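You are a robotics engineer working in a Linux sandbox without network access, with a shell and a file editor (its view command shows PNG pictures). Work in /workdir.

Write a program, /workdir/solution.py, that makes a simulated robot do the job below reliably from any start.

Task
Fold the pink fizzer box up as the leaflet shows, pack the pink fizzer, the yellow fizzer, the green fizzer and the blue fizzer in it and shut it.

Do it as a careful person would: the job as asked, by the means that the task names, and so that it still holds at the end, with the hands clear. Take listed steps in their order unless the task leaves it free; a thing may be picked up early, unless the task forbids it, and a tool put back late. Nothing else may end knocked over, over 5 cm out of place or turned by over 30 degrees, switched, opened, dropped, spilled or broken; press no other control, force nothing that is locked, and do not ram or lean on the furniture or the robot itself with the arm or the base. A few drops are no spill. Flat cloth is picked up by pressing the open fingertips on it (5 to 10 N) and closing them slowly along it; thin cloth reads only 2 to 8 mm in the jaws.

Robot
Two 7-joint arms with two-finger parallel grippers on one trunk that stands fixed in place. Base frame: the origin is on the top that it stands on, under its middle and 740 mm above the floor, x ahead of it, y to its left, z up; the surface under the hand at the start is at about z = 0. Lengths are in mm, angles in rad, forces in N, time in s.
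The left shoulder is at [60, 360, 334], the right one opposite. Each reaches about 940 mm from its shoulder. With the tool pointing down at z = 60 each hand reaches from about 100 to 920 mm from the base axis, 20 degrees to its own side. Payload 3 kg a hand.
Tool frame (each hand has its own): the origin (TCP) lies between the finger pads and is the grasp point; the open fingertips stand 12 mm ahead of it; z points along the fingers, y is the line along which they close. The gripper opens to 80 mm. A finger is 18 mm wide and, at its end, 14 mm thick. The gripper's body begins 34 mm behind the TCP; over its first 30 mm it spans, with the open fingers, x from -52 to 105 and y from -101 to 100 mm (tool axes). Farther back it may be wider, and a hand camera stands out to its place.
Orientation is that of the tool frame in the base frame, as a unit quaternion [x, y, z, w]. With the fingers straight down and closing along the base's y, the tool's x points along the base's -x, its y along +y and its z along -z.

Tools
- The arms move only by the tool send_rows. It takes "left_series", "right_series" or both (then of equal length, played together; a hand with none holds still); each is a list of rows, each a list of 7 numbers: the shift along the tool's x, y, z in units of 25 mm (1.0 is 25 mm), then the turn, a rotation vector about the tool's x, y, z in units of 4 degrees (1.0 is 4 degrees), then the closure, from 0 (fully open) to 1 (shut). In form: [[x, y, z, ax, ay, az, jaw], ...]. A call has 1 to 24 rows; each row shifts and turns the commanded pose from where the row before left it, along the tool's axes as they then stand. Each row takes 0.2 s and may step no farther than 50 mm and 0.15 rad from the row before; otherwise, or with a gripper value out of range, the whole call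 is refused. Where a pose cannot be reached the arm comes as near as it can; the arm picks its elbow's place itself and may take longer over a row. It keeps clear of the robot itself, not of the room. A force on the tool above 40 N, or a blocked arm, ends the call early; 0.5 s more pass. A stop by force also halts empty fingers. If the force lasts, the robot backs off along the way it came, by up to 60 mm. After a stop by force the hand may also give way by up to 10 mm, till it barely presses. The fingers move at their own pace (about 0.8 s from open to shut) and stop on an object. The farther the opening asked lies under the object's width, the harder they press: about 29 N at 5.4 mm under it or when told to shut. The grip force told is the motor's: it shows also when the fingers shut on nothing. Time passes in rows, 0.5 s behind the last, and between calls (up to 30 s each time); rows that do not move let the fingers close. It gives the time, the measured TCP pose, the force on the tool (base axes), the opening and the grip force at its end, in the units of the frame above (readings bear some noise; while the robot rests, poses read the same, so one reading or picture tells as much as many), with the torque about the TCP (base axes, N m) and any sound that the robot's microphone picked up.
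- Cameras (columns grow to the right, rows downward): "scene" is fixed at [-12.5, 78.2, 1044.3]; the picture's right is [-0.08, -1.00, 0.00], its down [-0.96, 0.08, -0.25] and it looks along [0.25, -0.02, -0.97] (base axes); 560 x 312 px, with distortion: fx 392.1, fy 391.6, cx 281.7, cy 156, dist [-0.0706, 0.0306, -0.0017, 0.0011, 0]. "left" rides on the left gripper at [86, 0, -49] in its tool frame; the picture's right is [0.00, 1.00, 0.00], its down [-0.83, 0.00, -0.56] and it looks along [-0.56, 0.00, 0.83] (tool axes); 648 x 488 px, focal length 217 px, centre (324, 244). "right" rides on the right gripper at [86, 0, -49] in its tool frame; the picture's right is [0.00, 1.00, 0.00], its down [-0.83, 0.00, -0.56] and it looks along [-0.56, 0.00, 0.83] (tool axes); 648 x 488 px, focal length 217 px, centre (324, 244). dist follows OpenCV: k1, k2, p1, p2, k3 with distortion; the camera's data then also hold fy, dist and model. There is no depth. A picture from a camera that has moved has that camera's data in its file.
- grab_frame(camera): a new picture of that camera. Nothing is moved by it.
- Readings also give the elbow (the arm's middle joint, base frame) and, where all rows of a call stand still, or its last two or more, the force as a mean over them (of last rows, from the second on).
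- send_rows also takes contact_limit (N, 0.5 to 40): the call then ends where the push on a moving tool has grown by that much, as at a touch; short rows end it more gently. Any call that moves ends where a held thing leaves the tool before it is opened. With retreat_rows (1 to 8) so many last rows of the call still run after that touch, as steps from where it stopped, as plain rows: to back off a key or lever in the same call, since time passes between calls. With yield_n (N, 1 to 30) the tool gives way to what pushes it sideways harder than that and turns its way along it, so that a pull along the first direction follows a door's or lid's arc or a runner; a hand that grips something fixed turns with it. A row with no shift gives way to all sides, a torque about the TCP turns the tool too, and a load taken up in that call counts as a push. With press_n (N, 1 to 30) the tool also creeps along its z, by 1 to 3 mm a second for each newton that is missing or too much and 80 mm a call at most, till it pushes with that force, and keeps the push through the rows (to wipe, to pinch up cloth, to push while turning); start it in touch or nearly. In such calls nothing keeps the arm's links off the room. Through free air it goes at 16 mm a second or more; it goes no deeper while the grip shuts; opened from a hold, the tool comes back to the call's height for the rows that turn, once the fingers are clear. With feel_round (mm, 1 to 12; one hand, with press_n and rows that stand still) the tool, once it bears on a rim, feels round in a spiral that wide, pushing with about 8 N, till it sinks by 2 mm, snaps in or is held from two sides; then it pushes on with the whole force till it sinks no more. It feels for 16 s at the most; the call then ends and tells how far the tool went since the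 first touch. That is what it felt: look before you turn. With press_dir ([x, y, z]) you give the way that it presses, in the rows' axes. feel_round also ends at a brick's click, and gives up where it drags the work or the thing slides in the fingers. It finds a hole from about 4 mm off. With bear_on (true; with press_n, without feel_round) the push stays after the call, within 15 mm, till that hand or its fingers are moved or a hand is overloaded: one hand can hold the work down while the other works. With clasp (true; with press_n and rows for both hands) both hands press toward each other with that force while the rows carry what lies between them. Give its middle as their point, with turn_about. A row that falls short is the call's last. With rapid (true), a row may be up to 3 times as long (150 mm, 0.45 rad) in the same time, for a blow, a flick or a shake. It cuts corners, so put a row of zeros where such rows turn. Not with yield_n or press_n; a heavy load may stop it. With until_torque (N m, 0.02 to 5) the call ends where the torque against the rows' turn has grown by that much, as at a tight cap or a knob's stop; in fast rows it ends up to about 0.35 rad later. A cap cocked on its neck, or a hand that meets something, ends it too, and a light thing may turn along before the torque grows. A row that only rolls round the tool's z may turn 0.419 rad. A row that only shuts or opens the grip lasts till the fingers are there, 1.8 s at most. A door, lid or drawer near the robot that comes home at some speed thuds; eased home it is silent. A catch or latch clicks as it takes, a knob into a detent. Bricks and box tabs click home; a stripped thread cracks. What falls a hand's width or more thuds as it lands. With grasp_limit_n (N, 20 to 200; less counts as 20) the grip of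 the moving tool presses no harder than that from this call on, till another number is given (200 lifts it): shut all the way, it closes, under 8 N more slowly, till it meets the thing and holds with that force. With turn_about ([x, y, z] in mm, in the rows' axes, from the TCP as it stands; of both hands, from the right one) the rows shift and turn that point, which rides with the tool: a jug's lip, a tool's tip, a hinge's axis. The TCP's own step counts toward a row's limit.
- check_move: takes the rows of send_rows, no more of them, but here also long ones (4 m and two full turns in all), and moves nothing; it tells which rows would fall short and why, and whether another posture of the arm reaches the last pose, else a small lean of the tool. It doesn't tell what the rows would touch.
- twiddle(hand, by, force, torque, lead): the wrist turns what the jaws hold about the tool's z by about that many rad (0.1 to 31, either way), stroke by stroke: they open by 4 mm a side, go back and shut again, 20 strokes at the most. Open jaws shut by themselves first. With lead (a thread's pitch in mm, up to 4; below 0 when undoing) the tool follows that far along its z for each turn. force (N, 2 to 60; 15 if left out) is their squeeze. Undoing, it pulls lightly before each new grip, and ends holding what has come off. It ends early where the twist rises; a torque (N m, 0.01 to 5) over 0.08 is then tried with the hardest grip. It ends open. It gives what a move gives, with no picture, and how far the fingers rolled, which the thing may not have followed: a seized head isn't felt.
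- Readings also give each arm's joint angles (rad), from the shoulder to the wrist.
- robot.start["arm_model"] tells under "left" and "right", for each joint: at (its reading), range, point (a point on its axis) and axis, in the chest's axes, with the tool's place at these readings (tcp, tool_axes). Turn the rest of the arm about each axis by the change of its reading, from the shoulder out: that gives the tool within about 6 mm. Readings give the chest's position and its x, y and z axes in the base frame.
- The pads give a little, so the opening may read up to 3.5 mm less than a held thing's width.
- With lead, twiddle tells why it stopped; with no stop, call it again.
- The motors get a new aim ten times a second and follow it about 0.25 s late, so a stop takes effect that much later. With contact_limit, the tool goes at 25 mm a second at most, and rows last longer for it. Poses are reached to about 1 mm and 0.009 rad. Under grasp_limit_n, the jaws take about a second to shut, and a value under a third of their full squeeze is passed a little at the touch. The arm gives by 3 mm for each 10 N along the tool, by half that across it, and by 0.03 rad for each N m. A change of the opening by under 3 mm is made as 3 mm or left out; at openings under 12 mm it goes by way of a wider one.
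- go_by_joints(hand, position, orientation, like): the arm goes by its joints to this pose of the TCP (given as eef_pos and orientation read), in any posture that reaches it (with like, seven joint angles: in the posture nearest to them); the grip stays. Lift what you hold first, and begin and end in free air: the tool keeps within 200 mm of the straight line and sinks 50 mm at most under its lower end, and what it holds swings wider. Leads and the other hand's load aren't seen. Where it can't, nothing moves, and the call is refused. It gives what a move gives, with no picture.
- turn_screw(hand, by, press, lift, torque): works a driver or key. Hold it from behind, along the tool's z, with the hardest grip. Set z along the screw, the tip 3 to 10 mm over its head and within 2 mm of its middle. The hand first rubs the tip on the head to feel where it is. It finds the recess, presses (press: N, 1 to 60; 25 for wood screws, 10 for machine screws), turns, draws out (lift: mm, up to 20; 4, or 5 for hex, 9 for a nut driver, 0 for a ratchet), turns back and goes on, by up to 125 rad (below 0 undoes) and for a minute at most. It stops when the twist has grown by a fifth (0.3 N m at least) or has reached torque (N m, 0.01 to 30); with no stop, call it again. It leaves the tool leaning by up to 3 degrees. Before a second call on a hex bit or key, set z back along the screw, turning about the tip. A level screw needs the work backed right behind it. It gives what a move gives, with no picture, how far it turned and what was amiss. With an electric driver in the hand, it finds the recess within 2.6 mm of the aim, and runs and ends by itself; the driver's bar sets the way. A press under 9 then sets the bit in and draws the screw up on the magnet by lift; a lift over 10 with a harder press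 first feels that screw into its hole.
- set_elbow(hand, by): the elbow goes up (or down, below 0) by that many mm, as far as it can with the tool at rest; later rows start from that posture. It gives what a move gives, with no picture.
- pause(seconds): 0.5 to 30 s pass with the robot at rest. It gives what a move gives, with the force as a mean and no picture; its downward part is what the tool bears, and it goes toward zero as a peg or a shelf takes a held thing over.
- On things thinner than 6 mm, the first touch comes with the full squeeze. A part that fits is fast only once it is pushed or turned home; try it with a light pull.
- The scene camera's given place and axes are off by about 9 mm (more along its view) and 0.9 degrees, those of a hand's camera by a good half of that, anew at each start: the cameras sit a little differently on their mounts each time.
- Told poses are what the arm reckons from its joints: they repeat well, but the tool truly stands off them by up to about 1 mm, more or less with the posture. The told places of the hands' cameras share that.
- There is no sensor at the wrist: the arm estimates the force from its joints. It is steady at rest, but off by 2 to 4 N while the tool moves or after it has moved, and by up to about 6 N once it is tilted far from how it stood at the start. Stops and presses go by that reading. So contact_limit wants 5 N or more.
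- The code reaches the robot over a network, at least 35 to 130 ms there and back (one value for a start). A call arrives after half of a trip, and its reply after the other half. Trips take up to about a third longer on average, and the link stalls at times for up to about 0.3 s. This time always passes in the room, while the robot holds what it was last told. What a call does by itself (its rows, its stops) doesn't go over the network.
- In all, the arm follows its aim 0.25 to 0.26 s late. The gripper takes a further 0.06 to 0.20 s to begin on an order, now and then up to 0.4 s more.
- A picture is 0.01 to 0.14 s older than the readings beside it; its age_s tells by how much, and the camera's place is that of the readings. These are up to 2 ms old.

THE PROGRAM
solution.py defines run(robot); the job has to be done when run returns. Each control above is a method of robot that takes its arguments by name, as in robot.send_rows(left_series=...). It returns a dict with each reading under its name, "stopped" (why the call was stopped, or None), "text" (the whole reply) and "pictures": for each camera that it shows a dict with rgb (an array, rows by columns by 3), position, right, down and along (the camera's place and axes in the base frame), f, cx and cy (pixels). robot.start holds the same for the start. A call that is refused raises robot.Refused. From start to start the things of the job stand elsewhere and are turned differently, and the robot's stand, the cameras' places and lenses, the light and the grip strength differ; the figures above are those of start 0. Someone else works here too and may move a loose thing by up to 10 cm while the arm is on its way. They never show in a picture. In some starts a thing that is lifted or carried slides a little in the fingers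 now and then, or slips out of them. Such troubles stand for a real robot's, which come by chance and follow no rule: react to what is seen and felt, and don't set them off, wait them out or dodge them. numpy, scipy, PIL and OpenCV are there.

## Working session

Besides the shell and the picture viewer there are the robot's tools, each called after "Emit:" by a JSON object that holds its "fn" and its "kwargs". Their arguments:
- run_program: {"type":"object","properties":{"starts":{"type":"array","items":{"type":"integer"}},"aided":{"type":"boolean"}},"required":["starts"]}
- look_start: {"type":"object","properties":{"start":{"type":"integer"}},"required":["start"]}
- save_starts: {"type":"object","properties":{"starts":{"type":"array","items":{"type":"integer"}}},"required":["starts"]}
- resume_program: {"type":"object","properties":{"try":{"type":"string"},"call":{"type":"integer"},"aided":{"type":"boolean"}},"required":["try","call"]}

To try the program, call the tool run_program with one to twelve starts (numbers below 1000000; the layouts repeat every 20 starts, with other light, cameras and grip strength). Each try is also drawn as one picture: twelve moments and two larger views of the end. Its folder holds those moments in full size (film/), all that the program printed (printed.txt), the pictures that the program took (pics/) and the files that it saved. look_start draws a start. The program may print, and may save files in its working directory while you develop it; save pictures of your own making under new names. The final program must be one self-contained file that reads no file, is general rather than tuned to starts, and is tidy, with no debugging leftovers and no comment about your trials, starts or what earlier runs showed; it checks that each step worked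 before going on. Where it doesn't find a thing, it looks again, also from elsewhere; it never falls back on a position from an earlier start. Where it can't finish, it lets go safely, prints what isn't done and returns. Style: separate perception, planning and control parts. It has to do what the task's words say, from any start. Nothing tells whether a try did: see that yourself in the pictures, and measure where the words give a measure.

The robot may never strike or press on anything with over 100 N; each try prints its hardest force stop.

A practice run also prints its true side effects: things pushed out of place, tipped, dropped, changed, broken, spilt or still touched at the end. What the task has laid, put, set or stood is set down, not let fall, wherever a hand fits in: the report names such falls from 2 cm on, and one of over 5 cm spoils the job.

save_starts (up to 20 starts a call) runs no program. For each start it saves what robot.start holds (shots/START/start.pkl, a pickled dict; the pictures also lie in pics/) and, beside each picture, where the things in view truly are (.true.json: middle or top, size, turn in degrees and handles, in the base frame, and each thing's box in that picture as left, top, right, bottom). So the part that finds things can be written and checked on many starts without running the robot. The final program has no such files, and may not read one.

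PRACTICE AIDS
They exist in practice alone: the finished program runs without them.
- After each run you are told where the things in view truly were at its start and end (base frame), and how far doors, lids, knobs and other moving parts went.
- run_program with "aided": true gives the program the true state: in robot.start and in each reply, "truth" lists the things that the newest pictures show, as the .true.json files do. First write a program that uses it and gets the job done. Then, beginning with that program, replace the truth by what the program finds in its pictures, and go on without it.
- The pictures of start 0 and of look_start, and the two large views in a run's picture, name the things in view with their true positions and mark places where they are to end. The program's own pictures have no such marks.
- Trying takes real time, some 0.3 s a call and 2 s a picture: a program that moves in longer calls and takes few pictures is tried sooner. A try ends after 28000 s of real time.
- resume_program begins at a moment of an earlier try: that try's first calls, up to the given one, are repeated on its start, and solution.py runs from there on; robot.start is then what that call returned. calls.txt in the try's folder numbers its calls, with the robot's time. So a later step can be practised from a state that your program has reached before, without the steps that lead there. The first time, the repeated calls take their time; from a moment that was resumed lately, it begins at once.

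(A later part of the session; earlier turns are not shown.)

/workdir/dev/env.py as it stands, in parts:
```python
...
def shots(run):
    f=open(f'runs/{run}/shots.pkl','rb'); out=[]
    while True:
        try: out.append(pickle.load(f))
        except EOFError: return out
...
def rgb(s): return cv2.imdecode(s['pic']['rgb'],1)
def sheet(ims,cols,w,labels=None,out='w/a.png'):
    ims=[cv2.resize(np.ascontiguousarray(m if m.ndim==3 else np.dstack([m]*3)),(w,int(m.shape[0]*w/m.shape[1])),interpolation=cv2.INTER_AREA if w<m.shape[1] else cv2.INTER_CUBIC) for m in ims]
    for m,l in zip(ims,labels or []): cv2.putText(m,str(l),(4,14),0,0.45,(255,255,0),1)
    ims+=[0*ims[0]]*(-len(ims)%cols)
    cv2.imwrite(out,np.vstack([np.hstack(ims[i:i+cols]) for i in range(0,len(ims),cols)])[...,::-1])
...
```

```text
truly, parts that move: pink fizzer box left lid wing turns from 90 (shut) to 0 (open) degrees: 0 at the start, -0.1 to 151.9 on the way, 90.1 at the end; pink fizzer box left back ear turns from 90 (shut) to 0 (open) degrees: 0 at the start, -13.5 to 145.2 on the way, 89.5 at the end; pink fizzer box lid turns from 90 (shut) to 0 (open) degrees: 0 at the start, -3.1 to 93.6 on the way, 93.6 at the end; pink fizzer box back wall turns from 90 (shut) to 0 (open) degrees: -0 at the start, -1.6 to 90.6 on the way, 88.9 at the end; pink fizzer box left side turns from 90 (shut) to 0 (open) degrees: 0 at the start, 0 to 142.5 on the way, 89.8 at the end; pink fizzer box lid flap turns from 90 (shut) to 0 (open) degrees: 0 at the start, 0 to 119.2 on the way, 86.4 at the end; pink fizzer box right lid wing turns from 90 (shut) to 0 (open) degrees: 0 at the start, 0 to 144.3 on the way, 87.5 at the end; pink fizzer box left front ear turns from 90 (shut) to 0 (open) degrees: -0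 at the start, -13.2 to 144.6 on the way, 89.5 at the end
While folding the left lid wing up: stopped in row 3 (left hand): the force on the tool passed its limit at 40 N (the readings are from after the stop) (hand on the other arm); the commanded pose is now the measured one
While folding the left lid wing up: the pad slid over the left lid wing
The box is folded, packed and shut.

start 111: the program ran to its end; ended at 1156 s after 603 calls; force stops 0; side effects: none; picture: runs/114_start111/film.png
truly, at the start (base frame, mm): pink fizzer box middle [262.0, 1.0, 2.0], turned -154.0 degrees; pink fizzer middle [386.0, 295.0, 13.0], turned 49.0 degrees; pink fizzer box inside top [262.0, 0.0, 3.0], turned -154.0 degrees; yellow fizzer middle [437.0, 352.0, 13.0], turned 49.0 degrees; green fizzer middle [329.0, 345.0, 13.0], turned 49.0 degrees; blue fizzer middle [380.0, 402.0, 13.0], turned 49.0 degrees; fizzer box leaflet middle [623.0, 221.0, 133.0], turned -90.0 degrees; pink fizzer box left back ear middle [395.0, -40.0, 2.0], turned to 0.0 degrees (shut 90.0, open 0.0); pink fizzer box left side middle [355.0, 46.0, 2.0], turned to 0.0 degrees (shut 90.0, open 0.0); pink fizzer box left lid wing middle [427.0, -129.0, 2.0], turned to 0.0 degrees (shut 90.0, open 0.0); pink fizzer box left front ear middle [312.0, 134.0, 2.0], turned to -0.0 degrees (shut 90.0, open 0.0); fizzer tray middle [383.0, 348.0, 6.0], turned 49.0 degrees; pink fizzer box back wall middle [303.0, -85.0, 2.0], turned to -0.0 degrees (shut 90.0, open 0.0); pink fizzer box lid middle [342.0, -167.0, 2.0], turned to 0.0 degrees (shut 90.0, open 0.0); pink fizzer box front wall middle [220.0, 88.0, 2.0], turned to -0.0 degrees (shut 90.0, open 0.0); pink fizzer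 box wall top middle [209.0, 110.0, 2.0], turned to -0.0 degrees (shut 90.0, open 0.0)
truly, at the end (base frame, mm): pink fizzer box inside top [337.0, -94.0, 3.0], turned -171.0 degrees; pink fizzer box back wall middle [348.0, -167.0, 23.0], turned to 87.1 degrees (shut 90.0, open 0.0); pink fizzer box lid middle [338.0, -100.0, 44.0], turned to 93.5 degrees (shut 90.0, open 0.0); pink fizzer box wall top middle [325.0, -23.0, 45.0], turned to 88.3 degrees (shut 90.0, open 0.0); pink fizzer box left side middle [417.0, -80.0, 23.0], turned to 89.7 degrees (shut 90.0, open 0.0); pink fizzer box front wall middle [325.0, -19.0, 23.0], turned to 89.3 degrees (shut 90.0, open 0.0); pink fizzer box inner wall middle [326.0, -26.0, 24.0], turned to 90.7 degrees (shut 90.0, open 0.0); pink fizzer box lid flap middle [327.0, -31.0, 26.0], turned to 85.9 degrees (shut 90.0, open 0.0); pink fizzer box right side middle [256.0, -106.0, 23.0], turned to 89.4 degrees (shut 90.0, open 0.0); fizzer box leaflet middle [623.0, 221.0, 133.0], turned -90.0 degrees; fizzer tray middle [382.0, 348.0, 6.0], turned 49.0 degrees; purple t-shirt middle [626.0, -372.0, 31.0], its own corners (two of the hem, then the upper outer ends) [[594.0, -383.0, 9.0], [620.0, -390.0, 1.0], [684.0, -458.0, 1.0], [599.0, -272.0, 2.0]], the middle of its top edge [670.0, -355.0, 2.0], 21% lying open
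truly, parts that move: pink fizzer box left back ear turns from 90 (shut) to 0 (open) degrees: 0 at the start, -9.4 to 152.6 on the way, 89.3 at the end; pink fizzer box left side turns from 90 (shut) to 0 (open) degrees: 0 at the start, 0 to 140.5 on the way, 89.7 at the end; pink fizzer box left lid wing turns from 90 (shut) to 0 (open) degrees: 0 at the start, 0 to 147.4 on the way, 87.5 at the end; pink fizzer box left front ear turns from 90 (shut) to 0 (open) degrees: -0 at the start, -9 to 145 on the way, 89.5 at the end; pink fizzer box back wall turns from 90 (shut) to 0 (open) degrees: -0 at the start, -1.5 to 90.6 on the way, 87.1 at the end; pink fizzer box lid turns from 90 (shut) to 0 (open) degrees: 0 at the start, 0 to 93.5 on the way, 93.5 at the end; pink fizzer box front wall turns from 90 (shut) to 0 (open) degrees: -0 at the start, -0 to 91.4 on the way, 89.3 at the end; pink fizzer box wall top turns from 90 (shut) to 0 (open) degrees: -0 at the start, -0 to 97.7 on the way, 88.3 at the end
The box is folded, packed and shut.

start 113: the program ran to its end; ended at 1736 s after 798 calls; force stops 1, the hardest at 40 N; side effects: none; picture: runs/114_start113/film.png
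truly, at the start (base frame, mm): pink fizzer box middle [327.0, -59.0, 2.0], turned 171.0 degrees; pink fizzer middle [332.0, 333.0, 13.0], turned 94.0 degrees; pink fizzer box inside top [327.0, -61.0, 3.0], turned 171.0 degrees; yellow fizzer middle [327.0, 409.0, 13.0], turned 94.0 degrees; green fizzer middle [256.0, 328.0, 13.0], turned 94.0 degrees; blue fizzer middle [251.0, 404.0, 13.0], turned 94.0 degrees; pink fizzer box left front ear middle [443.0, 22.0, 2.0], turned to -0.0 degrees (shut 90.0, open 0.0); fizzer box leaflet middle [599.0, 249.0, 133.0], turned -88.0 degrees; pink fizzer box inner wall middle [349.0, 84.0, 2.0], turned to 0.0 degrees (shut 90.0, open 0.0); pink fizzer box wall top middle [345.0, 60.0, 2.0], turned to -0.0 degrees (shut 90.0, open 0.0); pink fizzer box front wall middle [341.0, 35.0, 2.0], turned to -0.0 degrees (shut 90.0, open 0.0); pink fizzer box left side middle [429.0, -75.0, 2.0], turned to 0.0 degrees (shut 90.0, open 0.0); pink fizzer box left back ear middle [414.0, -169.0, 2.0], turned to 0.0 degrees (shut 90.0, open 0.0); pink fizzer box right front ear middle [240.0, 53.0, 2.0], turned to -0.0 degrees (shut 90.0, open 0.0); pink fizzer box back wall middle [312.0, -154.0, 2.0], turned to -0.0 degrees (shut 90.0, open 0.0); pink fizzer box right side middle [225.0, -44.0, 2.0], turned to 0.0 degrees (shut 90.0, open 0.0)
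truly, at the end (base frame, mm): pink fizzer box middle [288.0, -84.0, 2.0], turned 86.0 degrees; pink fizzer middle [261.0, -54.0, 12.0], turned 98.0 degrees; pink fizzer box inside top [286.0, -84.0, 3.0], turned 86.0 degrees; yellow fizzer middle [261.0, -110.0, 12.0], turned -173.0 degrees; green fizzer middle [311.0, -55.0, 12.0], turned 97.0 degrees; blue fizzer middle [249.0, 403.0, 13.0], turned 94.0 degrees; pink fizzer box wall top middle [359.0, -89.0, 45.0], turned to 86.7 degrees (shut 90.0, open 0.0); pink fizzer box left side middle [282.0, -165.0, 23.0], turned to 89.6 degrees (shut 90.0, open 0.0); pink fizzer box front wall middle [362.0, -89.0, 23.0], turned to 89.3 degrees (shut 90.0, open 0.0); pink fizzer box inner wall middle [355.0, -88.0, 24.0], turned to 92.3 degrees (shut 90.0, open 0.0); pink fizzer box right side middle [293.0, -2.0, 23.0], turned to 88.9 degrees (shut 90.0, open 0.0); pink fizzer box right lid wing middle [148.0, 3.0, 92.0], turned to 89.0 degrees (shut 90.0, open 0.0); pink fizzer box right back ear middle [221.0, -22.0, 23.0], turned to 90.3 degrees (shut 90.0, open 0.0); pink fizzer box left back ear middle [213.0, -136.0, 23.0], turned to 88.1 degrees (shut 90.0, open 0.0); pink fizzer box left lid wing middle [138.0, -151.0, 92.0], turned to 91.0 degrees (shut 90.0, open 0.0); fizzer box leaflet middle [599.0, 249.0, 133.0], turned -88.0 degrees
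truly, parts that move: pink fizzer box left front ear turns from 90 (shut) to 0 (open) degrees: -0 at the start, -7 to 144.4 on the way, 89.5 at the end; pink fizzer box inner wall turns from 90 (shut) to 0 (open) degrees: 0 at the start, 0 to 109.1 on the way, 92.3 at the end; pink fizzer box wall top turns from 90 (shut) to 0 (open) degrees: -0 at the start, -0 to 98.3 on the way, 86.7 at the end; pink fizzer box front wall turns from 90 (shut) to 0 (open) degrees: -0 at the start, -0.1 to 90.9 on the way, 89.3 at the end; pink fizzer box left side turns from 90 (shut) to 0 (open) degrees: 0 at the start, 0 to 139.6 on the way, 89.6 at the end; pink fizzer box left back ear turns from 90 (shut) to 0 (open) degrees: 0 at the start, -7.3 to 148.9 on the way, 88.1 at the end; pink fizzer box right front ear turns from 90 (shut) to 0 (open) degrees: -0 at the start, -2 to 143.6 on the way, 89.5 at the end; pink fizzer box back wall turns from 90 (shut) to 0 (open) degrees: -0 at the start, -1.4 to 83.5 on the way, 39.4 at the end
While packing the yellow fizzer: the yellow fizzer is no longer where it was
While packing the yellow fizzer: the yellow fizzer is no longer where it was
While packing the yellow fizzer: the yellow fizzer is no longer where it was
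While packing the yellow fizzer: the yellow fizzer is no longer where it was
While packing the yellow fizzer: the yellow fizzer is no longer where it was
While packing the yellow fizzer: the yellow fizzer is no longer where it was
While packing the blue fizzer: the blue fizzer is no longer where it was
While packing the blue fizzer: the blue fizzer is no longer where it was
While packing the blue fizzer: the blue fizzer is no longer where it was
While packing the blue fizzer: the blue fizzer is no longer where it was
While packing the blue fizzer: the blue fizzer is no longer where it was
While packing the blue fizzer: the blue fizzer is no longer where it was
While packing the blue fizzer: the blue fizzer is no longer where it was
Stopped, because packing the blue fizzer did not work. Not done: the fizzers are not all packed; the lid is not shut.

start 115: the program ran to its end; ended at 1693 s after 840 calls; force stops 0; side effects: none; picture: runs/114_start115/film.png
truly, at the start (base frame, mm): pink fizzer box middle [282.0, 145.0, 2.0], turned -114.0 degrees; pink fizzer middle [206.0, 662.0, 13.0], turned -125.0 degrees; pink fizzer box inside top [284.0, 144.0, 3.0], turned -114.0 degrees; yellow fizzer middle [162.0, 600.0, 13.0], turned -125.0 degrees; green fizzer middle [268.0, 618.0, 13.0], turned -125.0 degrees; blue fizzer middle [224.0, 556.0, 13.0], turned -125.0 degrees; pink fizzer box lid flap middle [531.0, 34.0, 3.0], turned to 0.0 degrees (shut 90.0, open 0.0); pink fizzer box left lid wing middle [493.0, 153.0, 2.0], turned to -0.0 degrees (shut 90.0, open 0.0); pink fizzer box lid middle [452.0, 69.0, 2.0], turned to 0.3 degrees (shut 90.0, open 0.0); purple t-shirt middle [576.0, -122.0, 31.0], its own corners (two of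 the hem, then the upper outer ends) [[544.0, -133.0, 9.0], [570.0, -140.0, 1.0], [634.0, -208.0, 1.0], [549.0, -22.0, 1.0]], the middle of its top edge [620.0, -105.0, 2.0], 21% lying open; fizzer tray middle [215.0, 609.0, 6.0], turned -125.0 degrees; pink fizzer box right lid wing middle [417.0, -17.0, 2.0], turned to -0.0 degrees (shut 90.0, open 0.0); pink fizzer box left back ear middle [411.0, 200.0, 2.0], turned to 0.0 degrees (shut 90.0, open 0.0); pink fizzer box back wall middle [370.0, 106.0, 2.0], turned to 0.2 degrees (shut 90.0, open 0.0); pink fizzer box right back ear middle [327.0, 12.0, 2.0], turned to 0.0 degrees (shut 90.0, open 0.0); fizzer box leaflet middle [548.0, 463.0, 133.0], turned -85.0 degrees
truly, at the end (base frame, mm): pink fizzer box inside top [428.0, -205.0, 3.0], turned -151.0 degrees; pink fizzer box lid middle [431.0, -209.0, 43.0], turned to 93.9 degrees (shut 90.0, open 0.0); pink fizzer box wall top middle [392.0, -141.0, 45.0], turned to 84.2 degrees (shut 90.0, open 0.0); pink fizzer box right lid wing middle [362.0, -245.0, 27.0], turned to 87.7 degrees (shut 90.0, open 0.0); pink fizzer box right side middle [356.0, -243.0, 23.0], turned to 89.5 degrees (shut 90.0, open 0.0); pink fizzer box inner wall middle [394.0, -145.0, 24.0], turned to 94.8 degrees (shut 90.0, open 0.0); pink fizzer box front wall middle [391.0, -138.0, 23.0], turned to 89.3 degrees (shut 90.0, open 0.0); pink fizzer box back wall middle [464.0, -269.0, 23.0], turned to 87.1 degrees (shut 90.0, open 0.0); pink fizzer box left lid wing middle [497.0, -169.0, 27.0], turned to 90.6 degrees (shut 90.0, open 0.0); pink fizzer box left side middle [498.0, -163.0, 23.0], turned to 89.6 degrees (shut 90.0, open 0.0); purple t-shirt middle [574.0, -120.0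, 28.0], its own corners (two of the hem, then the upper outer ends) [[544.0, -133.0, 7.0], [570.0, -140.0, 1.0], [634.0, -208.0, 1.0], [549.0, -22.0, 2.0]], the middle of its top edge [619.0, -105.0, 2.0], 22% lying open; fizzer box leaflet middle [548.0, 467.0, 133.0], turned -85.0 degrees
truly, parts that move: pink fizzer box lid flap turns from 90 (shut) to 0 (open) degrees: 0 at the start, -5.1 to 118.1 on the way, 85.6 at the end; pink fizzer box left lid wing turns from 90 (shut) to 0 (open) degrees: -0 at the start, -0 to 152 on the way, 90.6 at the end; pink fizzer box lid turns from 90 (shut) to 0 (open) degrees: 0.3 at the start, -0.1 to 93.9 on the way, 93.9 at the end; pink fizzer box right lid wing turns from 90 (shut) to 0 (open) degrees: -0 at the start, -0 to 148 on the way, 87.7 at the end; pink fizzer box left back ear turns from 90 (shut) to 0 (open) degrees: 0 at the start, -4.2 to 151.2 on the way, 89.3 at the end; pink fizzer box back wall turns from 90 (shut) to 0 (open) degrees: 0.2 at the start, -2 to 90.6 on the way, 87.1 at the end; pink fizzer box right back ear turns from 90 (shut) to 0 (open) degrees: 0 at the start, 0 to 148.2 on the way, 89.3 at the end; pink fizzer box left side turns from 90 (shut) to 0 (open) degrees: 0 at the start, 0 to 137.4 on the way, 89.6 at the end
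While packing the yellow fizzer: the yellow fizzer is not in the fingers
While packing the yellow fizzer: stopped in row 17 (left hand): the held thing left the tool; the commanded pose is now the measured one
While packing the blue fizzer: stopped in row 14 (left hand): the held thing left the tool; the commanded pose is now the measured one
While packing the blue fizzer: stopped in row 9 (right hand): the held thing left the tool; the commanded pose is now the measured one
The box is folded, packed and shut.

start 117: the program ran to its end; ended at 1500 s after 775 calls; force stops 0; side effects: none; picture: runs/114_start117/film.png
truly, at the start (base frame, mm): pink fizzer box middle [325.0, -126.0, 2.0], turned 110.0 degrees; pink fizzer middle [398.0, 326.0, 13.0], turned -180.0 degrees; pink fizzer box inside top [324.0, -127.0, 3.0], turned 110.0 degrees; yellow fizzer middle [322.0, 326.0, 13.0], turned -180.0 degrees; green fizzer middle [398.0, 250.0, 13.0], turned -180.0 degrees; blue fizzer middle [322.0, 250.0, 13.0], turned -180.0 degrees; fizzer box leaflet middle [575.0, 168.0, 133.0], turned -92.0 degrees; pink fizzer box inner wall middle [462.0, -77.0, 2.0], turned to 0.0 degrees (shut 90.0, open 0.0); pink fizzer box right front ear middle [382.0, 4.0, 2.0], turned to -0.0 degrees (shut 90.0, open 0.0); pink fizzer box wall top middle [439.0, -85.0, 2.0], turned to -0.0 degrees (shut 90.0, open 0.0); fizzer tray middle [360.0, 288.0, 6.0], turned -180.0 degrees; pink fizzer box front wall middle [415.0, -94.0, 2.0], turned to -0.0 degrees (shut 90.0, open 0.0); pink fizzer box left front ear middle [453.0, -190.0, 2.0], turned to -0.0 degrees (shut 90.0, open 0.0); pink fizzer box right side middle [290.0, -30.0, 2.0], turned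 to 0.0 degrees (shut 90.0, open 0.0); pink fizzer box left side middle [361.0, -223.0, 2.0], turned to 0.0 degrees (shut 90.0, open 0.0)
truly, at the end (base frame, mm): pink fizzer box inside top [327.0, -84.0, 3.0], turned -163.0 degrees; pink fizzer box back wall middle [348.0, -153.0, 23.0], turned to 89.7 degrees (shut 90.0, open 0.0); pink fizzer box wall top middle [306.0, -14.0, 45.0], turned to 86.1 degrees (shut 90.0, open 0.0); pink fizzer box lid middle [328.0, -87.0, 41.0], turned to 93.0 degrees (shut 90.0, open 0.0); pink fizzer box front wall middle [305.0, -11.0, 23.0], turned to 89.3 degrees (shut 90.0, open 0.0); pink fizzer box inner wall middle [307.0, -18.0, 24.0], turned to 92.9 degrees (shut 90.0, open 0.0); pink fizzer box left lid wing middle [401.0, -63.0, 25.0], turned to 91.1 degrees (shut 90.0, open 0.0); fizzer box leaflet middle [575.0, 168.0, 133.0], turned -92.0 degrees; pink fizzer box left side middle [405.0, -58.0, 23.0], turned to 89.4 degrees (shut 90.0, open 0.0); pink fizzer box right lid wing middle [253.0, -108.0, 25.0], turned to 87.9 degrees (shut 90.0, open 0.0); pink fizzer box right side middle [249.0, -106.0, 23.0], turned to 89.6 degrees (shut 90.0, open 0.0); fizzer tray middle [360.0, 288.0, 6.0], turned -180.0 degrees; purple t-shirt middle [573.0, -418.0, 28.0], its own corners (two of the hem, then the upper outer ends) [[544.0, -433.0, 7.0], [570.0, -439.0, 1.0], [634.0, -508.0, 1.0], [549.0, -322.0, 2.0]], the middle of its top edge [619.0, -405.0, 2.0], 22% lying open
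truly, parts that move: pink fizzer box inner wall turns from 90 (shut) to 0 (open) degrees: 0 at the start, 0 to 109 on the way, 92.9 at the end; pink fizzer box right front ear turns from 90 (shut) to 0 (open) degrees: -0 at the start, -7.6 to 148.1 on the way, 89.5 at the end; pink fizzer box wall top turns from 90 (shut) to 0 (open) degrees: -0 at the start, -0 to 97.9 on the way, 86.1 at the end; pink fizzer box front wall turns from 90 (shut) to 0 (open) degrees: -0 at the start, -0 to 91.1 on the way, 89.3 at the end; pink fizzer box left front ear turns from 90 (shut) to 0 (open) degrees: -0 at the start, -0 to 144 on the way, 89.5 at the end; pink fizzer box right side turns from 90 (shut) to 0 (open) degrees: 0 at the start, -0.1 to 139.9 on the way, 89.6 at the end; pink fizzer box left side turns from 90 (shut) to 0 (open) degrees: 0 at the start, -0.1 to 130.2 on the way, 89.4 at the end; pink fizzer box left back ear turns from 90 (shut) to 0 (open) degrees: 0 at the start, 0 to 154.5 on the way, 89.5 at the end
While folding the right side up: the right side slipped off the pad
While packing the green fizzer: stopped in row 15 (left hand): the held thing left the tool; the commanded pose is now the measured one
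While packing the green fizzer: the green fizzer is not in the fingers
The box is folded, packed and shut.

start 118: the program ran to its end; ended at 1499 s after 791 calls; force stops 0; side effects: purple tee was pushed out of place; picture: runs/114_start118/film.png
truly, at the start (base frame, mm): pink fizzer box middle [308.0, -162.0, 2.0], turned -124.0 degrees; pink fizzer middle [233.0, 285.0, 13.0], turned -51.0 degrees; yellow fizzer middle [281.0, 226.0, 13.0], turned -51.0 degrees; green fizzer middle [292.0, 333.0, 13.0], turned -51.0 degrees; blue fizzer middle [340.0, 273.0, 13.0], turned -51.0 degrees; fizzer box leaflet middle [550.0, 192.0, 133.0], turned -83.0 degrees; pink fizzer box left back ear middle [445.0, -130.0, 2.0], turned to 0.0 degrees (shut 90.0, open 0.0); pink fizzer box left lid wing middle [517.0, -191.0, 3.0], turned to -0.0 degrees (shut 90.0, open 0.0); pink fizzer box left side middle [366.0, -76.0, 2.0], turned to 0.0 degrees (shut 90.0, open 0.0); pink fizzer box lid middle [462.0, -266.0, 3.0], turned to 0.6 degrees (shut 90.0, open 0.0); pink fizzer box back wall middle [388.0, -216.0, 2.0], turned to 0.3 degrees (shut 90.0, open 0.0); fizzer tray middle [286.0, 279.0, 6.0], turned -51.0 degrees; pink fizzer box lid flap middle [533.0, -315.0, 4.0], turned to 0.0 degrees (shut 90.0, open 0.0); pink fizzer box left front ear middle [285.0, -22.0, 2.0], turned to 0.0 degrees (shut 90.0, open 0.0)
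truly, at the end (base frame, mm): pink fizzer box inside top [308.0, -90.0, 3.0], turned -165.0 degrees; pink fizzer box back wall middle [326.0, -160.0, 23.0], turned to 89.8 degrees (shut 90.0, open 0.0); pink fizzer box lid middle [309.0, -93.0, 41.0], turned to 93.0 degrees (shut 90.0, open 0.0); pink fizzer box wall top middle [289.0, -20.0, 45.0], turned to 87.0 degrees (shut 90.0, open 0.0); fizzer box leaflet middle [550.0, 192.0, 133.0], turned -83.0 degrees; pink fizzer box left lid wing middle [383.0, -72.0, 25.0], turned to 89.8 degrees (shut 90.0, open 0.0); pink fizzer box left side middle [386.0, -67.0, 23.0], turned to 89.6 degrees (shut 90.0, open 0.0); pink fizzer box front wall middle [288.0, -17.0, 23.0], turned to 89.3 degrees (shut 90.0, open 0.0); pink fizzer box inner wall middle [290.0, -23.0, 24.0], turned to 92.0 degrees (shut 90.0, open 0.0); fizzer tray middle [287.0, 280.0, 6.0], turned -51.0 degrees; pink fizzer box right side middle [228.0, -109.0, 23.0], turned to 89.4 degrees (shut 90.0, open 0.0); purple t-shirt middle [599.0, -469.0, 24.0], its own corners (two of the hem, then the upper outer ends) [[548.0, -492.0, 2.0], [578.0, -507.0, 1.0], [666.0, -574.0, 1.0], [592.0, -357.0, 15.0]], the middle of its top edge [639.0, -437.0, 2.0], 24% lying open
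truly, parts that move: pink fizzer box left back ear turns from 90 (shut) to 0 (open) degrees: 0 at the start, -11.7 to 150.6 on the way, 89.6 at the end; pink fizzer box left lid wing turns from 90 (shut) to 0 (open) degrees: -0 at the start, -0 to 151.4 on the way, 89.8 at the end; pink fizzer box left side turns from 90 (shut) to 0 (open) degrees: 0 at the start, 0 to 141.6 on the way, 89.6 at the end; pink fizzer box lid turns from 90 (shut) to 0 (open) degrees: 0.6 at the start, -0.2 to 93 on the way, 93 at the end; pink fizzer box back wall turns from 90 (shut) to 0 (open) degrees: 0.3 at the start, -1.9 to 90.6 on the way, 89.8 at the end; pink fizzer box lid flap turns from 90 (shut) to 0 (open) degrees: 0 at the start, -1 to 114.4 on the way, 87.2 at the end; pink fizzer box left front ear turns from 90 (shut) to 0 (open) degrees: 0 at the start, -11.4 to 146.4 on the way, 89.5 at the end; pink fizzer box right back ear turns from 90 (shut) to 0 (open) degrees: 0 at the start, -3.6 to 146.7 on the way, 89.5 at the end
While raising the front wall: the box has slid in the fingers
The box is folded, packed and shut.

start 119: the program ran to its end; ended at 1248 s after 649 calls; force stops 0; side effects: none; picture: runs/114_start119/film.png
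truly, at the start (base frame, mm): pink fizzer box middle [261.0, 39.0, 2.0], turned 178.0 degrees; pink fizzer middle [354.0, 387.0, 13.0], turned -151.0 degrees; pink fizzer box inside top [261.0, 37.0, 3.0], turned 178.0 degrees; yellow fizzer middle [287.0, 350.0, 13.0], turned -151.0 degrees; green fizzer middle [391.0, 320.0, 13.0], turned -151.0 degrees; blue fizzer middle [324.0, 283.0, 13.0], turned -151.0 degrees; fizzer box leaflet middle [572.0, 251.0, 133.0], turned -89.0 degrees; pink fizzer box left side middle [364.0, 35.0, 2.0], turned to 0.0 degrees (shut 90.0, open 0.0); pink fizzer box left back ear middle [360.0, -60.0, 2.0], turned to 0.0 degrees (shut 90.0, open 0.0); pink fizzer box left front ear middle [367.0, 133.0, 2.0], turned to -0.0 degrees (shut 90.0, open 0.0); fizzer tray middle [339.0, 335.0, 6.0], turned -151.0 degrees; pink fizzer box left lid wing middle [347.0, -153.0, 2.0], turned to 0.0 degrees (shut 90.0, open 0.0); pink fizzer box back wall middle [257.0, -57.0, 2.0], turned to -0.0 degrees (shut 90.0, open 0.0); pink fizzer box front wall middle [264.0, 135.0, 2.0], turned to -0.0 degrees (shut 90.0, open 0.0); pink fizzer box wall top middle [265.0, 160.0, 2.0], turned to -0.0 degrees (shut 90.0, open 0.0); pink fizzer box inner wall middle [266.0, 184.0, 2.0], turned to 0.0 degrees (shut 90.0, open 0.0)
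truly, at the end (base frame, mm): pink fizzer box middle [306.0, -88.0, 2.0], turned -164.0 degrees; pink fizzer box inside top [307.0, -90.0, 3.0], turned -164.0 degrees; pink fizzer box back wall middle [327.0, -160.0, 23.0], turned to 87.1 degrees (shut 90.0, open 0.0); pink fizzer box lid middle [308.0, -95.0, 44.0], turned to 93.3 degrees (shut 90.0, open 0.0); pink fizzer box wall top middle [286.0, -20.0, 45.0], turned to 88.7 degrees (shut 90.0, open 0.0); pink fizzer box left lid wing middle [381.0, -71.0, 28.0], turned to 92.4 degrees (shut 90.0, open 0.0); pink fizzer box left side middle [385.0, -65.0, 23.0], turned to 89.4 degrees (shut 90.0, open 0.0); pink fizzer box front wall middle [286.0, -17.0, 23.0], turned to 89.3 degrees (shut 90.0, open 0.0); pink fizzer box lid flap middle [289.0, -28.0, 26.0], turned to 86.2 degrees (shut 90.0, open 0.0); pink fizzer box inner wall middle [288.0, -23.0, 24.0], turned to 90.4 degrees (shut 90.0, open 0.0); fizzer box leaflet middle [572.0, 251.0, 133.0], turned -89.0 degrees; pink fizzer box right side middle [228.0, -111.0, 23.0], turned to 89.4 degrees (shut 90.0, open 0.0); purple t-shirt middle [575.0, -371.0, 28.0], its own corners (two of the hem, then the upper outer ends) [[544.0, -383.0, 8.0], [570.0, -390.0, 1.0], [634.0, -458.0, 1.0], [549.0, -272.0, 2.0]], the middle of its top edge [620.0, -355.0, 2.0], 22% lying open; fizzer tray middle [339.0, 335.0, 6.0], turned -151.0 degrees
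truly, parts that move: pink fizzer box left side turns from 90 (shut) to 0 (open) degrees: 0 at the start, 0 to 139.6 on the way, 89.4 at the end; pink fizzer box left back ear turns from 90 (shut) to 0 (open) degrees: 0 at the start, -7.3 to 145.3 on the way, 89.3 at the end; pink fizzer box left front ear turns from 90 (shut) to 0 (open) degrees: -0 at the start, -7 to 143 on the way, 89.5 at the end; pink fizzer box left lid wing turns from 90 (shut) to 0 (open) degrees: 0 at the start, 0 to 155.5 on the way, 92.4 at the end; pink fizzer box back wall turns from 90 (shut) to 0 (open) degrees: -0 at the start, -1.8 to 90.6 on the way, 87.1 at the end; pink fizzer box front wall turns from 90 (shut) to 0 (open) degrees: -0 at the start, -0.1 to 91 on the way, 89.3 at the end; pink fizzer box wall top turns from 90 (shut) to 0 (open) degrees: -0 at the start, -0 to 98.4 on the way, 88.7 at the end; pink fizzer box inner wall turns from 90 (shut) to 0 (open) degrees: 0 at the start, 0 to 107.4 on the way, 90.4 at the end
The box is folded, packed and shut.
```

```bash
cd /workdir; cp -r src src_114; tail -42 runs/114_start105/log.txt | cut -c1-175; grep -n -E "sight|== pack|TROUBLE|HALT|== drag" runs/114_start113/log.txt | tail -48 | cut -c1-120 | head -36
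```

```text
seen n=389 0.99 (354,-7,176) | err [ 0.8 -0.6 -0. ]
== folding the left lid wing up  rc lc
   gap 15 l m0.91 room 47 r m0.41 room inf
   stayed [0.2 0.1 0. ] 0.98
  push -26 1.2 r[19.2 -0.6  2.2] w80 F[26  0  2] Lw=3 box=340,-6,2/177/0
  up r[14.6 -0.9 18.3] w80 F[21  1  5] Lw=30 box=340,-7,2/177/0
  up r[11.1 -0.9 23.8] w80 F[17  1  7] Lw=41
  prised Lw=18 box=349,-4,2/179/0
  fold r[15.   0.4 19.4] w41 F[7 1 0] l[96.1  0.5  0.6] w78 F[ 9 -2  7] Lw=48 box=342,-4,2/178/0
seen n=415 0.99 (347,-4,177) Lw=21 | err [ 0.5 -1.3 -0.4]
== folding the right lid wing up  lc rc
   gap 56 l m0.98 room 81 r m0.59 room 67
   stayed [-0.7  0.4  0.1] 0.97
  push -37 2.5 l[10.2  1.4  0.8] w80 F[26 -1  7] Lw=36 box=369,-5,2/178/0
   resync left [-12.7   0.1  -3.8] [-20.6   0.    1. ] 2.0
  up l[ 7.8  0.2 11.8] w80 F[21  1  1] Rw=20 box=371,-4,2/178/0
   HALT n=429 left hand: row 1 (row 1: the arm would meet the other arm; short by 8.0 mm and 0.035 rad)
  up l[ 7.7  0.2 11.9] w80 F[20  1  1]
   resync left [11.1 -0.6  0.3] [-0.1  0.4  1.2] 0.6
   resync right [ 0.2  0.5 -3.7] [1.3 0.5 0.2] 0.1
  prised Rw=8 Lw=22 box=351,-3,2/178/0
  push -40 2.1 l[8.7 1.  1.4] w80 F[26  0  5] Lw=36 box=372,-4,2/178/0
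   resync left [-13.   -0.4  -1.7] [-19.8  -0.5   5.9] 2.5
  up l[ 4.9  0.7 13. ] w80 F[20  1  6] Rw=30 Lw=38 box=373,-4,2/178/0
   HALT n=440 left hand: row 1 (row 1: the arm would meet the other arm; short by 8.0 mm and 0.052 rad)
  up l[ 4.9  0.7 13.1] w80 F[20  1  6]
   HALT n=441 stopped in row 5 (right hand): the force on the tool passed its limit at 40 N (the readings are from [-5 -1  2] [7 1 1]
   TROUBLE stopped in row 5 (right hand): the force on the tool passed 
   resync right [-4.1  0.6 -1.1] [-0.8  0.4 -0.7] 0.3
   HALT n=446 left hand: row 2 (row 2: the arm is stretched; short by 30.0 mm and 0.0 rad)
   HALT n=447 left hand: row 1 (row 1: the arm is stretched; short by 29.0 mm and 0.0 rad)
   HALT n=450 left hand: row 1 (row 1: the arm is stretched; short by 17.0 mm and 0.0 rad)
   HALT n=451 left hand: row 1 (row 1: the arm is stretched; short by 20.0 mm and 0.0 rad)
   HALT n=453 left hand: row 1 (row 1: the arm is stretched; short by 23.0 mm and 0.0 rad)
   HALT n=454 left hand: row 1 (row 1: the arm is stretched; short by 22.0 mm and 0.0 rad)
   HALT n=456 left hand: row 1 (row 1: the arm is stretched; short by 24.0 mm and 0.0 rad)
   HALT n=457 left hand: row 1 (row 1: the arm is stretched; short by 23.0 mm and 0.0 rad)
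   HALT n=459 left hand: row 1 (row 1: the arm is stretched; short by 25.0 mm and 0.0 rad)
   HALT n=460 left hand: row 1 (row 1: the arm is stretched; short by 23.0 mm and 0.0 rad)
   HALT n=462 left hand: row 1 (row 1: the arm is stretched; short by 27.0 mm and 0.0 rad)
   HALT n=463 left hand: row 1 (row 1: the arm is stretched; short by 24.0 mm and 0.0 rad)
GIVE UP there is no clear way for the arms
168:== packing the yellow fizzer  ra la
170:   TROUBLE the yellow fizzer is no longer where it was
171:   HALT n=515 right hand: row 4 (row 4: the arm is stretched; short by 19.0 mm and 0.0 rad)
172:   HALT n=517 right hand: row 1 (row 1: the arm is stretched; short by 18.0 mm and 0.0 rad)
173:   HALT n=518 right hand: row 2 (row 2: the arm is stretched; short by 21.0 mm and 0.0 rad)
174:   HALT n=520 right hand: row 1 (row 1: the arm is stretched; short by 11.0 mm and 0.0 rad)
175:   HALT n=521 right hand: row 2 (row 2: the arm is stretched; short by 17.0 mm and 0.0 rad)
176:   HALT n=523 right hand: row 1 (row 1: the arm is stretched; short by 9.0 mm and 0.0 rad)
179:== packing the yellow fizzer  ra la
181:   TROUBLE the yellow fizzer is no longer where it was
184:== packing the yellow fizzer  ra la
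186:   TROUBLE the yellow fizzer is no longer where it was
187:   HALT n=543 right hand: row 4 (row 4: the arm is stretched; short by 16.0 mm and 0.0 rad)
188:   HALT n=545 right hand: row 1 (row 1: the arm is stretched; short by 18.0 mm and 0.0 rad)
189:   HALT n=546 right hand: row 2 (row 2: the arm is stretched; short by 21.0 mm and 0.0 rad)
190:   HALT n=548 right hand: row 1 (row 1: the arm is stretched; short by 10.0 mm and 0.0 rad)
191:   HALT n=549 right hand: row 2 (row 2: the arm is stretched; short by 15.0 mm and 0.0 rad)
192:   HALT n=551 right hand: row 1 (row 1: the arm is stretched; short by 9.0 mm and 0.0 rad)
195:== packing the yellow fizzer  ra la
197:   TROUBLE the yellow fizzer is no longer where it was
200:== packing the yellow fizzer  ra la
202:   TROUBLE the yellow fizzer is no longer where it was
205:== packing the yellow fizzer  ra la
207:   TROUBLE the yellow fizzer is no longer where it was
210:== packing the yellow fizzer  ra la
215:   HALT n=597 stopped in row 11 (right hand): the force on the tool changed by as much as was asked; the commanded [
219:== packing the green fizzer  ra la
224:   HALT n=618 stopped in row 15 (right hand): the force on the tool changed by as much as was asked; the commanded [
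228:== packing the blue fizzer  ra la
230:   TROUBLE the blue fizzer is no longer where it was
234:== dragging the box to where the arms have room [   0.  -127.3  -42.4] la ra
240:== dragging the box to where the arms have room [-80.8 -80.8 -53.9] lc ra
245:== packing the blue fizzer  ra la
247:   TROUBLE the blue fizzer is no longer where it was
250:== packing the blue fizzer  ra la
252:   TROUBLE the blue fizzer is no longer where it was
```

```bash
cd /workdir; sed -n 150,170p runs/114_start113/log.txt | cut -c1-150; sed -n 226,250p runs/114_start113/log.txt | cut -c1-150; cat dev/at.py | head -20; python3 dev/at.py 114_start105:441 114_start105:446 114_start105:463 | cut -c1-220; cat > dev/t.py <<'E'
from env import *
S=shots('114_start113')
I=[i for i,s in enumerate(S) if s['hand']=='right' and s['tag']=='hover'][-17:]
I=[I[k] for k in (0,1,2,7,9,10)]
for i in I: print(i,S[i]['reading']['right_eef_pos'],S[i]['reading']['right_joint angles'])
sheet([rgb(S[i]) for i in I],3,520,I)
E
python3 dev/t.py
```

```text
  raised r[ -8.2  91.9 145. ] w80 F[3 0 0] l[ 0.  11.4 16.5] w3 F[ 0  0 -1] bw=84 lid=18 box=342,-128,2/-178/0
seen n=472 0.98 (341,-127,182) bw=40 lid=8 | err [0.7 0.1 0. ]
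   fizzers p[  -7 -462] y[  -4 -514] g[  69 -461] b[  75 -521]
   slide 42 2 to [340.  -79.6 190.1] in 1 tested 5 1 level 0.8 22
== dragging the box to where the arms have room [  0.  -48.3   8. ] rc la
   gap 102 l m0.44 room inf r m0.45 room inf
   stayed [ 1.   2.8 -0.2] 0.86
  dragged r[-3.8 80.1 24.8] w3 F[ 1 -2 -1] bw=40 lid=7 box=340,-79,2/-170/0
seen n=489 0.98 (340,-78,189) wt=93 | err [ 0.4  0.6 -0.2]
== packing the pink fizzer  ra la
   gap 77 l m0.68 room inf r m0.60 room 75
  down r[331.5 333.5   7.4] w56 F[ 1 -2  0]
  gripped r[331.6 333.5   7.4] w43 F[ 1 -2  0]
  over r[ 315.8 -110.8   31.7] w43 F[ 0 -1  0]
   HALT n=501 stopped in row 15 (right hand): the force on the tool changed by as much as was asked; the commanded [0 0 1] [0 0 0]
  set r[ 316.5 -111.4    6.3] w43 F[0 0 0] box=340,-79,1/-170/0
seen n=509 0.98 (339,-78,189) fw=86 | err [-0.3  0.2 -0.1]
   fizzers p[29 27] y[ -68 -458] g[  12 -417] b[   7 -469]
== packing the yellow fizzer  ra la
   gap 47 l m0.71 room inf r m0.59 room 63
   TROUBLE the yellow fizzer is no longer where it was
seen n=626 0.98 (339,-78,189) lid=5 | err [-0.   0.9 -0.1]
   fizzers p[29 27] y[-28  25] g[ 28 -23] b[   9 -464]
== packing the blue fizzer  ra la
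   gap 47 l m0.71 room inf r m0.52 room 61
   TROUBLE the blue fizzer is no longer where it was
seen n=636 0.98 (339,-77,189) | err [-0.2  1.2 -0.1]
   fizzers p[29 28] y[-28  25] g[ 28 -23] b[  14 -477]
   slide 44 9 to [457.4 -41.4  92.3] in 2 tested 284 1 level -0.7 10
== dragging the box to where the arms have room [   0.  -127.3  -42.4] la ra
   gap 51 l m0.79 room 70 r m0.39 room inf
   stayed [ 1.  -0.4 -0.8] 0.93
  dragged l[-7.1 86.8 24.6] w3 F[0 0 0] box=317,46,2/148/0
seen n=653 0.98 (317,47,147) | err [ 0.4  1.6 -0.2]
   slide 21 10 to [428.8  73.   94. ] in 1 tested 252 1 level -0.7 10
== dragging the box to where the arms have room [-80.8 -80.8 -53.9] lc ra
   gap 115 l m0.41 room 85 r m0.39 room inf
   stayed [ 0.2 -4.2 -0.5] 0.86
  dragged l[64.2 27.1 24.9] w3 F[ 0 -1 -1] box=427,73,2/94/0
seen n=670 0.89 (428,74,93) RFe=31 | err [ 1.6  1.6 -0. ] RFe-58
== packing the blue fizzer  ra la
   gap 35 l m0.68 room inf r m0.47 room 56
   TROUBLE the blue fizzer is no longer where it was
seen n=680 0.89 (428,74,94) | err [1.3 1.8 0. ] RFe-58
   fizzers p[29 28] y[-27  26] g[ 32 -20] b[327 162]
== packing the blue fizzer  ra la
from env import *
def at(run,n,back=1):
    C=calls(run); i=[c[-1] for c in C].index(n); ST=states(run); b=Box(*ST[max(k for k in ST if k<n)]['box']); F=b.frame.inverse(); P=Planner(start(int(run.split('start')[1])%20))
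    print(run,b.place,{SH[k]:round(v) for k,v in b.folds.items() if abs(v)>3})
    for k,kw,q,p,f,m in C[i-back:i+1]:
        S={h:P.arms[h].spheres(q[h]) for h in HANDS}; D=np.linalg.norm(S['left'][:,None]-S['right'],axis=2)-Arm.RADII[:,None]-Arm.RADII
        print(' ',m,[(x[0],len(v)) for x,v in kw.items() if 'series' in x],'gap %.0f'%D.min(),[int(a) for a in np.unravel_index(D.argmin(),D.shape)],*['%s%s x%s z%s F%s'%(h[0],F.apply(p[h][0]).round(),F.R@p[h][1][:,0],F.R@p[h][1][:,2],(F.R@f[h]).round()) for h in HANDS])
if __name__=='__main__':
    for a in sys.argv[1:]: r,n=a.split(':'); at(r,int(n))
114_start105 [347.5  -4.3 177.6] {'fw': 89, 'wt': 93, 'iw': 94, 'Rs': 90, 'RFe': 90, 'RBe': 90, 'Ls': 90, 'LFe': 90, 'LBe': 87, 'Lw': 21}
  440 [('l', 4)] gap 5 [33, 39] l[ 41. 199.  22.] x[-0. -1. -0.] z[ 0.1  0.  -1. ] F[20.  1.  6.] r[-180.  198.   22.] x[-0.  1.  0.] z[-0.  0. -1.] F[-20.  -0.  11.]
  441 [('r', 5)] gap 7 [12, 11] l[ 44. 199.  21.] x[-0. -1.  0.] z[ 0.1 -0.  -1. ] F[5. 1. 2.] r[-179.  198.   24.] x[-0.  1.  0.] z[-0.  0. -1.] F[-7. -1.  1.]
114_start105 [347.5  -4.3 177.6] {'fw': 89, 'wt': 93, 'iw': 94, 'Rs': 90, 'RFe': 90, 'RBe': 90, 'Ls': 90, 'LFe': 90, 'LBe': 87, 'Lw': 21}
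  445 [('l', 3), ('r', 3)] gap 11 [15, 12] l[-20. 332. 282.] x[-0. -1.  0.] z[ 0.1 -0.  -1. ] F[-1.  2.  1.] r[-232.  219.  279.] x[-0.  1. -0.] z[-0. -0. -1.] F[-0. -0.  0.]
  446 [('l', 3), ('r', 3)] gap 29 [17, 12] l[-21. 358. 291.] x[-0. -1.  0.] z[ 0.1 -0.  -1. ] F[-2.  1.  2.] r[-232.  219.  298.] x[-0.  1.  0.] z[-0.  0. -1.] F[ 1. -1.  0.]
114_start105 [347.5  -4.3 177.6] {'fw': 89, 'wt': 93, 'iw': 94, 'Rs': 90, 'RFe': 90, 'RBe': 90, 'Ls': 90, 'LFe': 90, 'LBe': 87, 'Lw': 21}
  462 [('l', 1), ('r', 1)] gap 45 [14, 9] l[ 18. 360. 346.] x[-0. -1. -0.] z[ 0.1  0.  -1. ] F[-0.  0.  1.] r[-206.  196.  489.] x[-0.  1.  0.] z[-0.  0. -1.] F[ 1. -3. -0.]
  463 [('l', 1)] gap 43 [14, 9] l[ 18. 359. 348.] x[-0. -1. -0.] z[ 0.1  0.  -1. ] F[1. 2. 2.] r[-206.  195.  489.] x[-0.  1.  0.] z[-0.  0. -1.] F[ 1. -3.  0.]
94 [328.5, 382.3, 90.3] [1.03, 1.168, 0.387, 0.89, -0.396, 1.143, 1.36]
97 [330.1, 381.6, 90.2] [1.199, 1.126, 0.045, 0.911, -0.049, 1.103, 1.497]
100 [327.5, 382.5, 90.5] [1.035, 1.162, 0.374, 0.895, -0.377, 1.136, 1.356]
115 [255.4, 377.8, 90.9] [0.869, 1.21, 0.728, 0.99, -0.445, 1.204, -1.738]
127 [247.9, 390.1, 89.6] [0.925, 1.258, 0.721, 0.881, -0.443, 1.244, -1.744]
133 [251.3, 386.6, 90.9] [1.169, 0.986, 0.15, 1.203, 0.188, 0.909, 1.662]
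```

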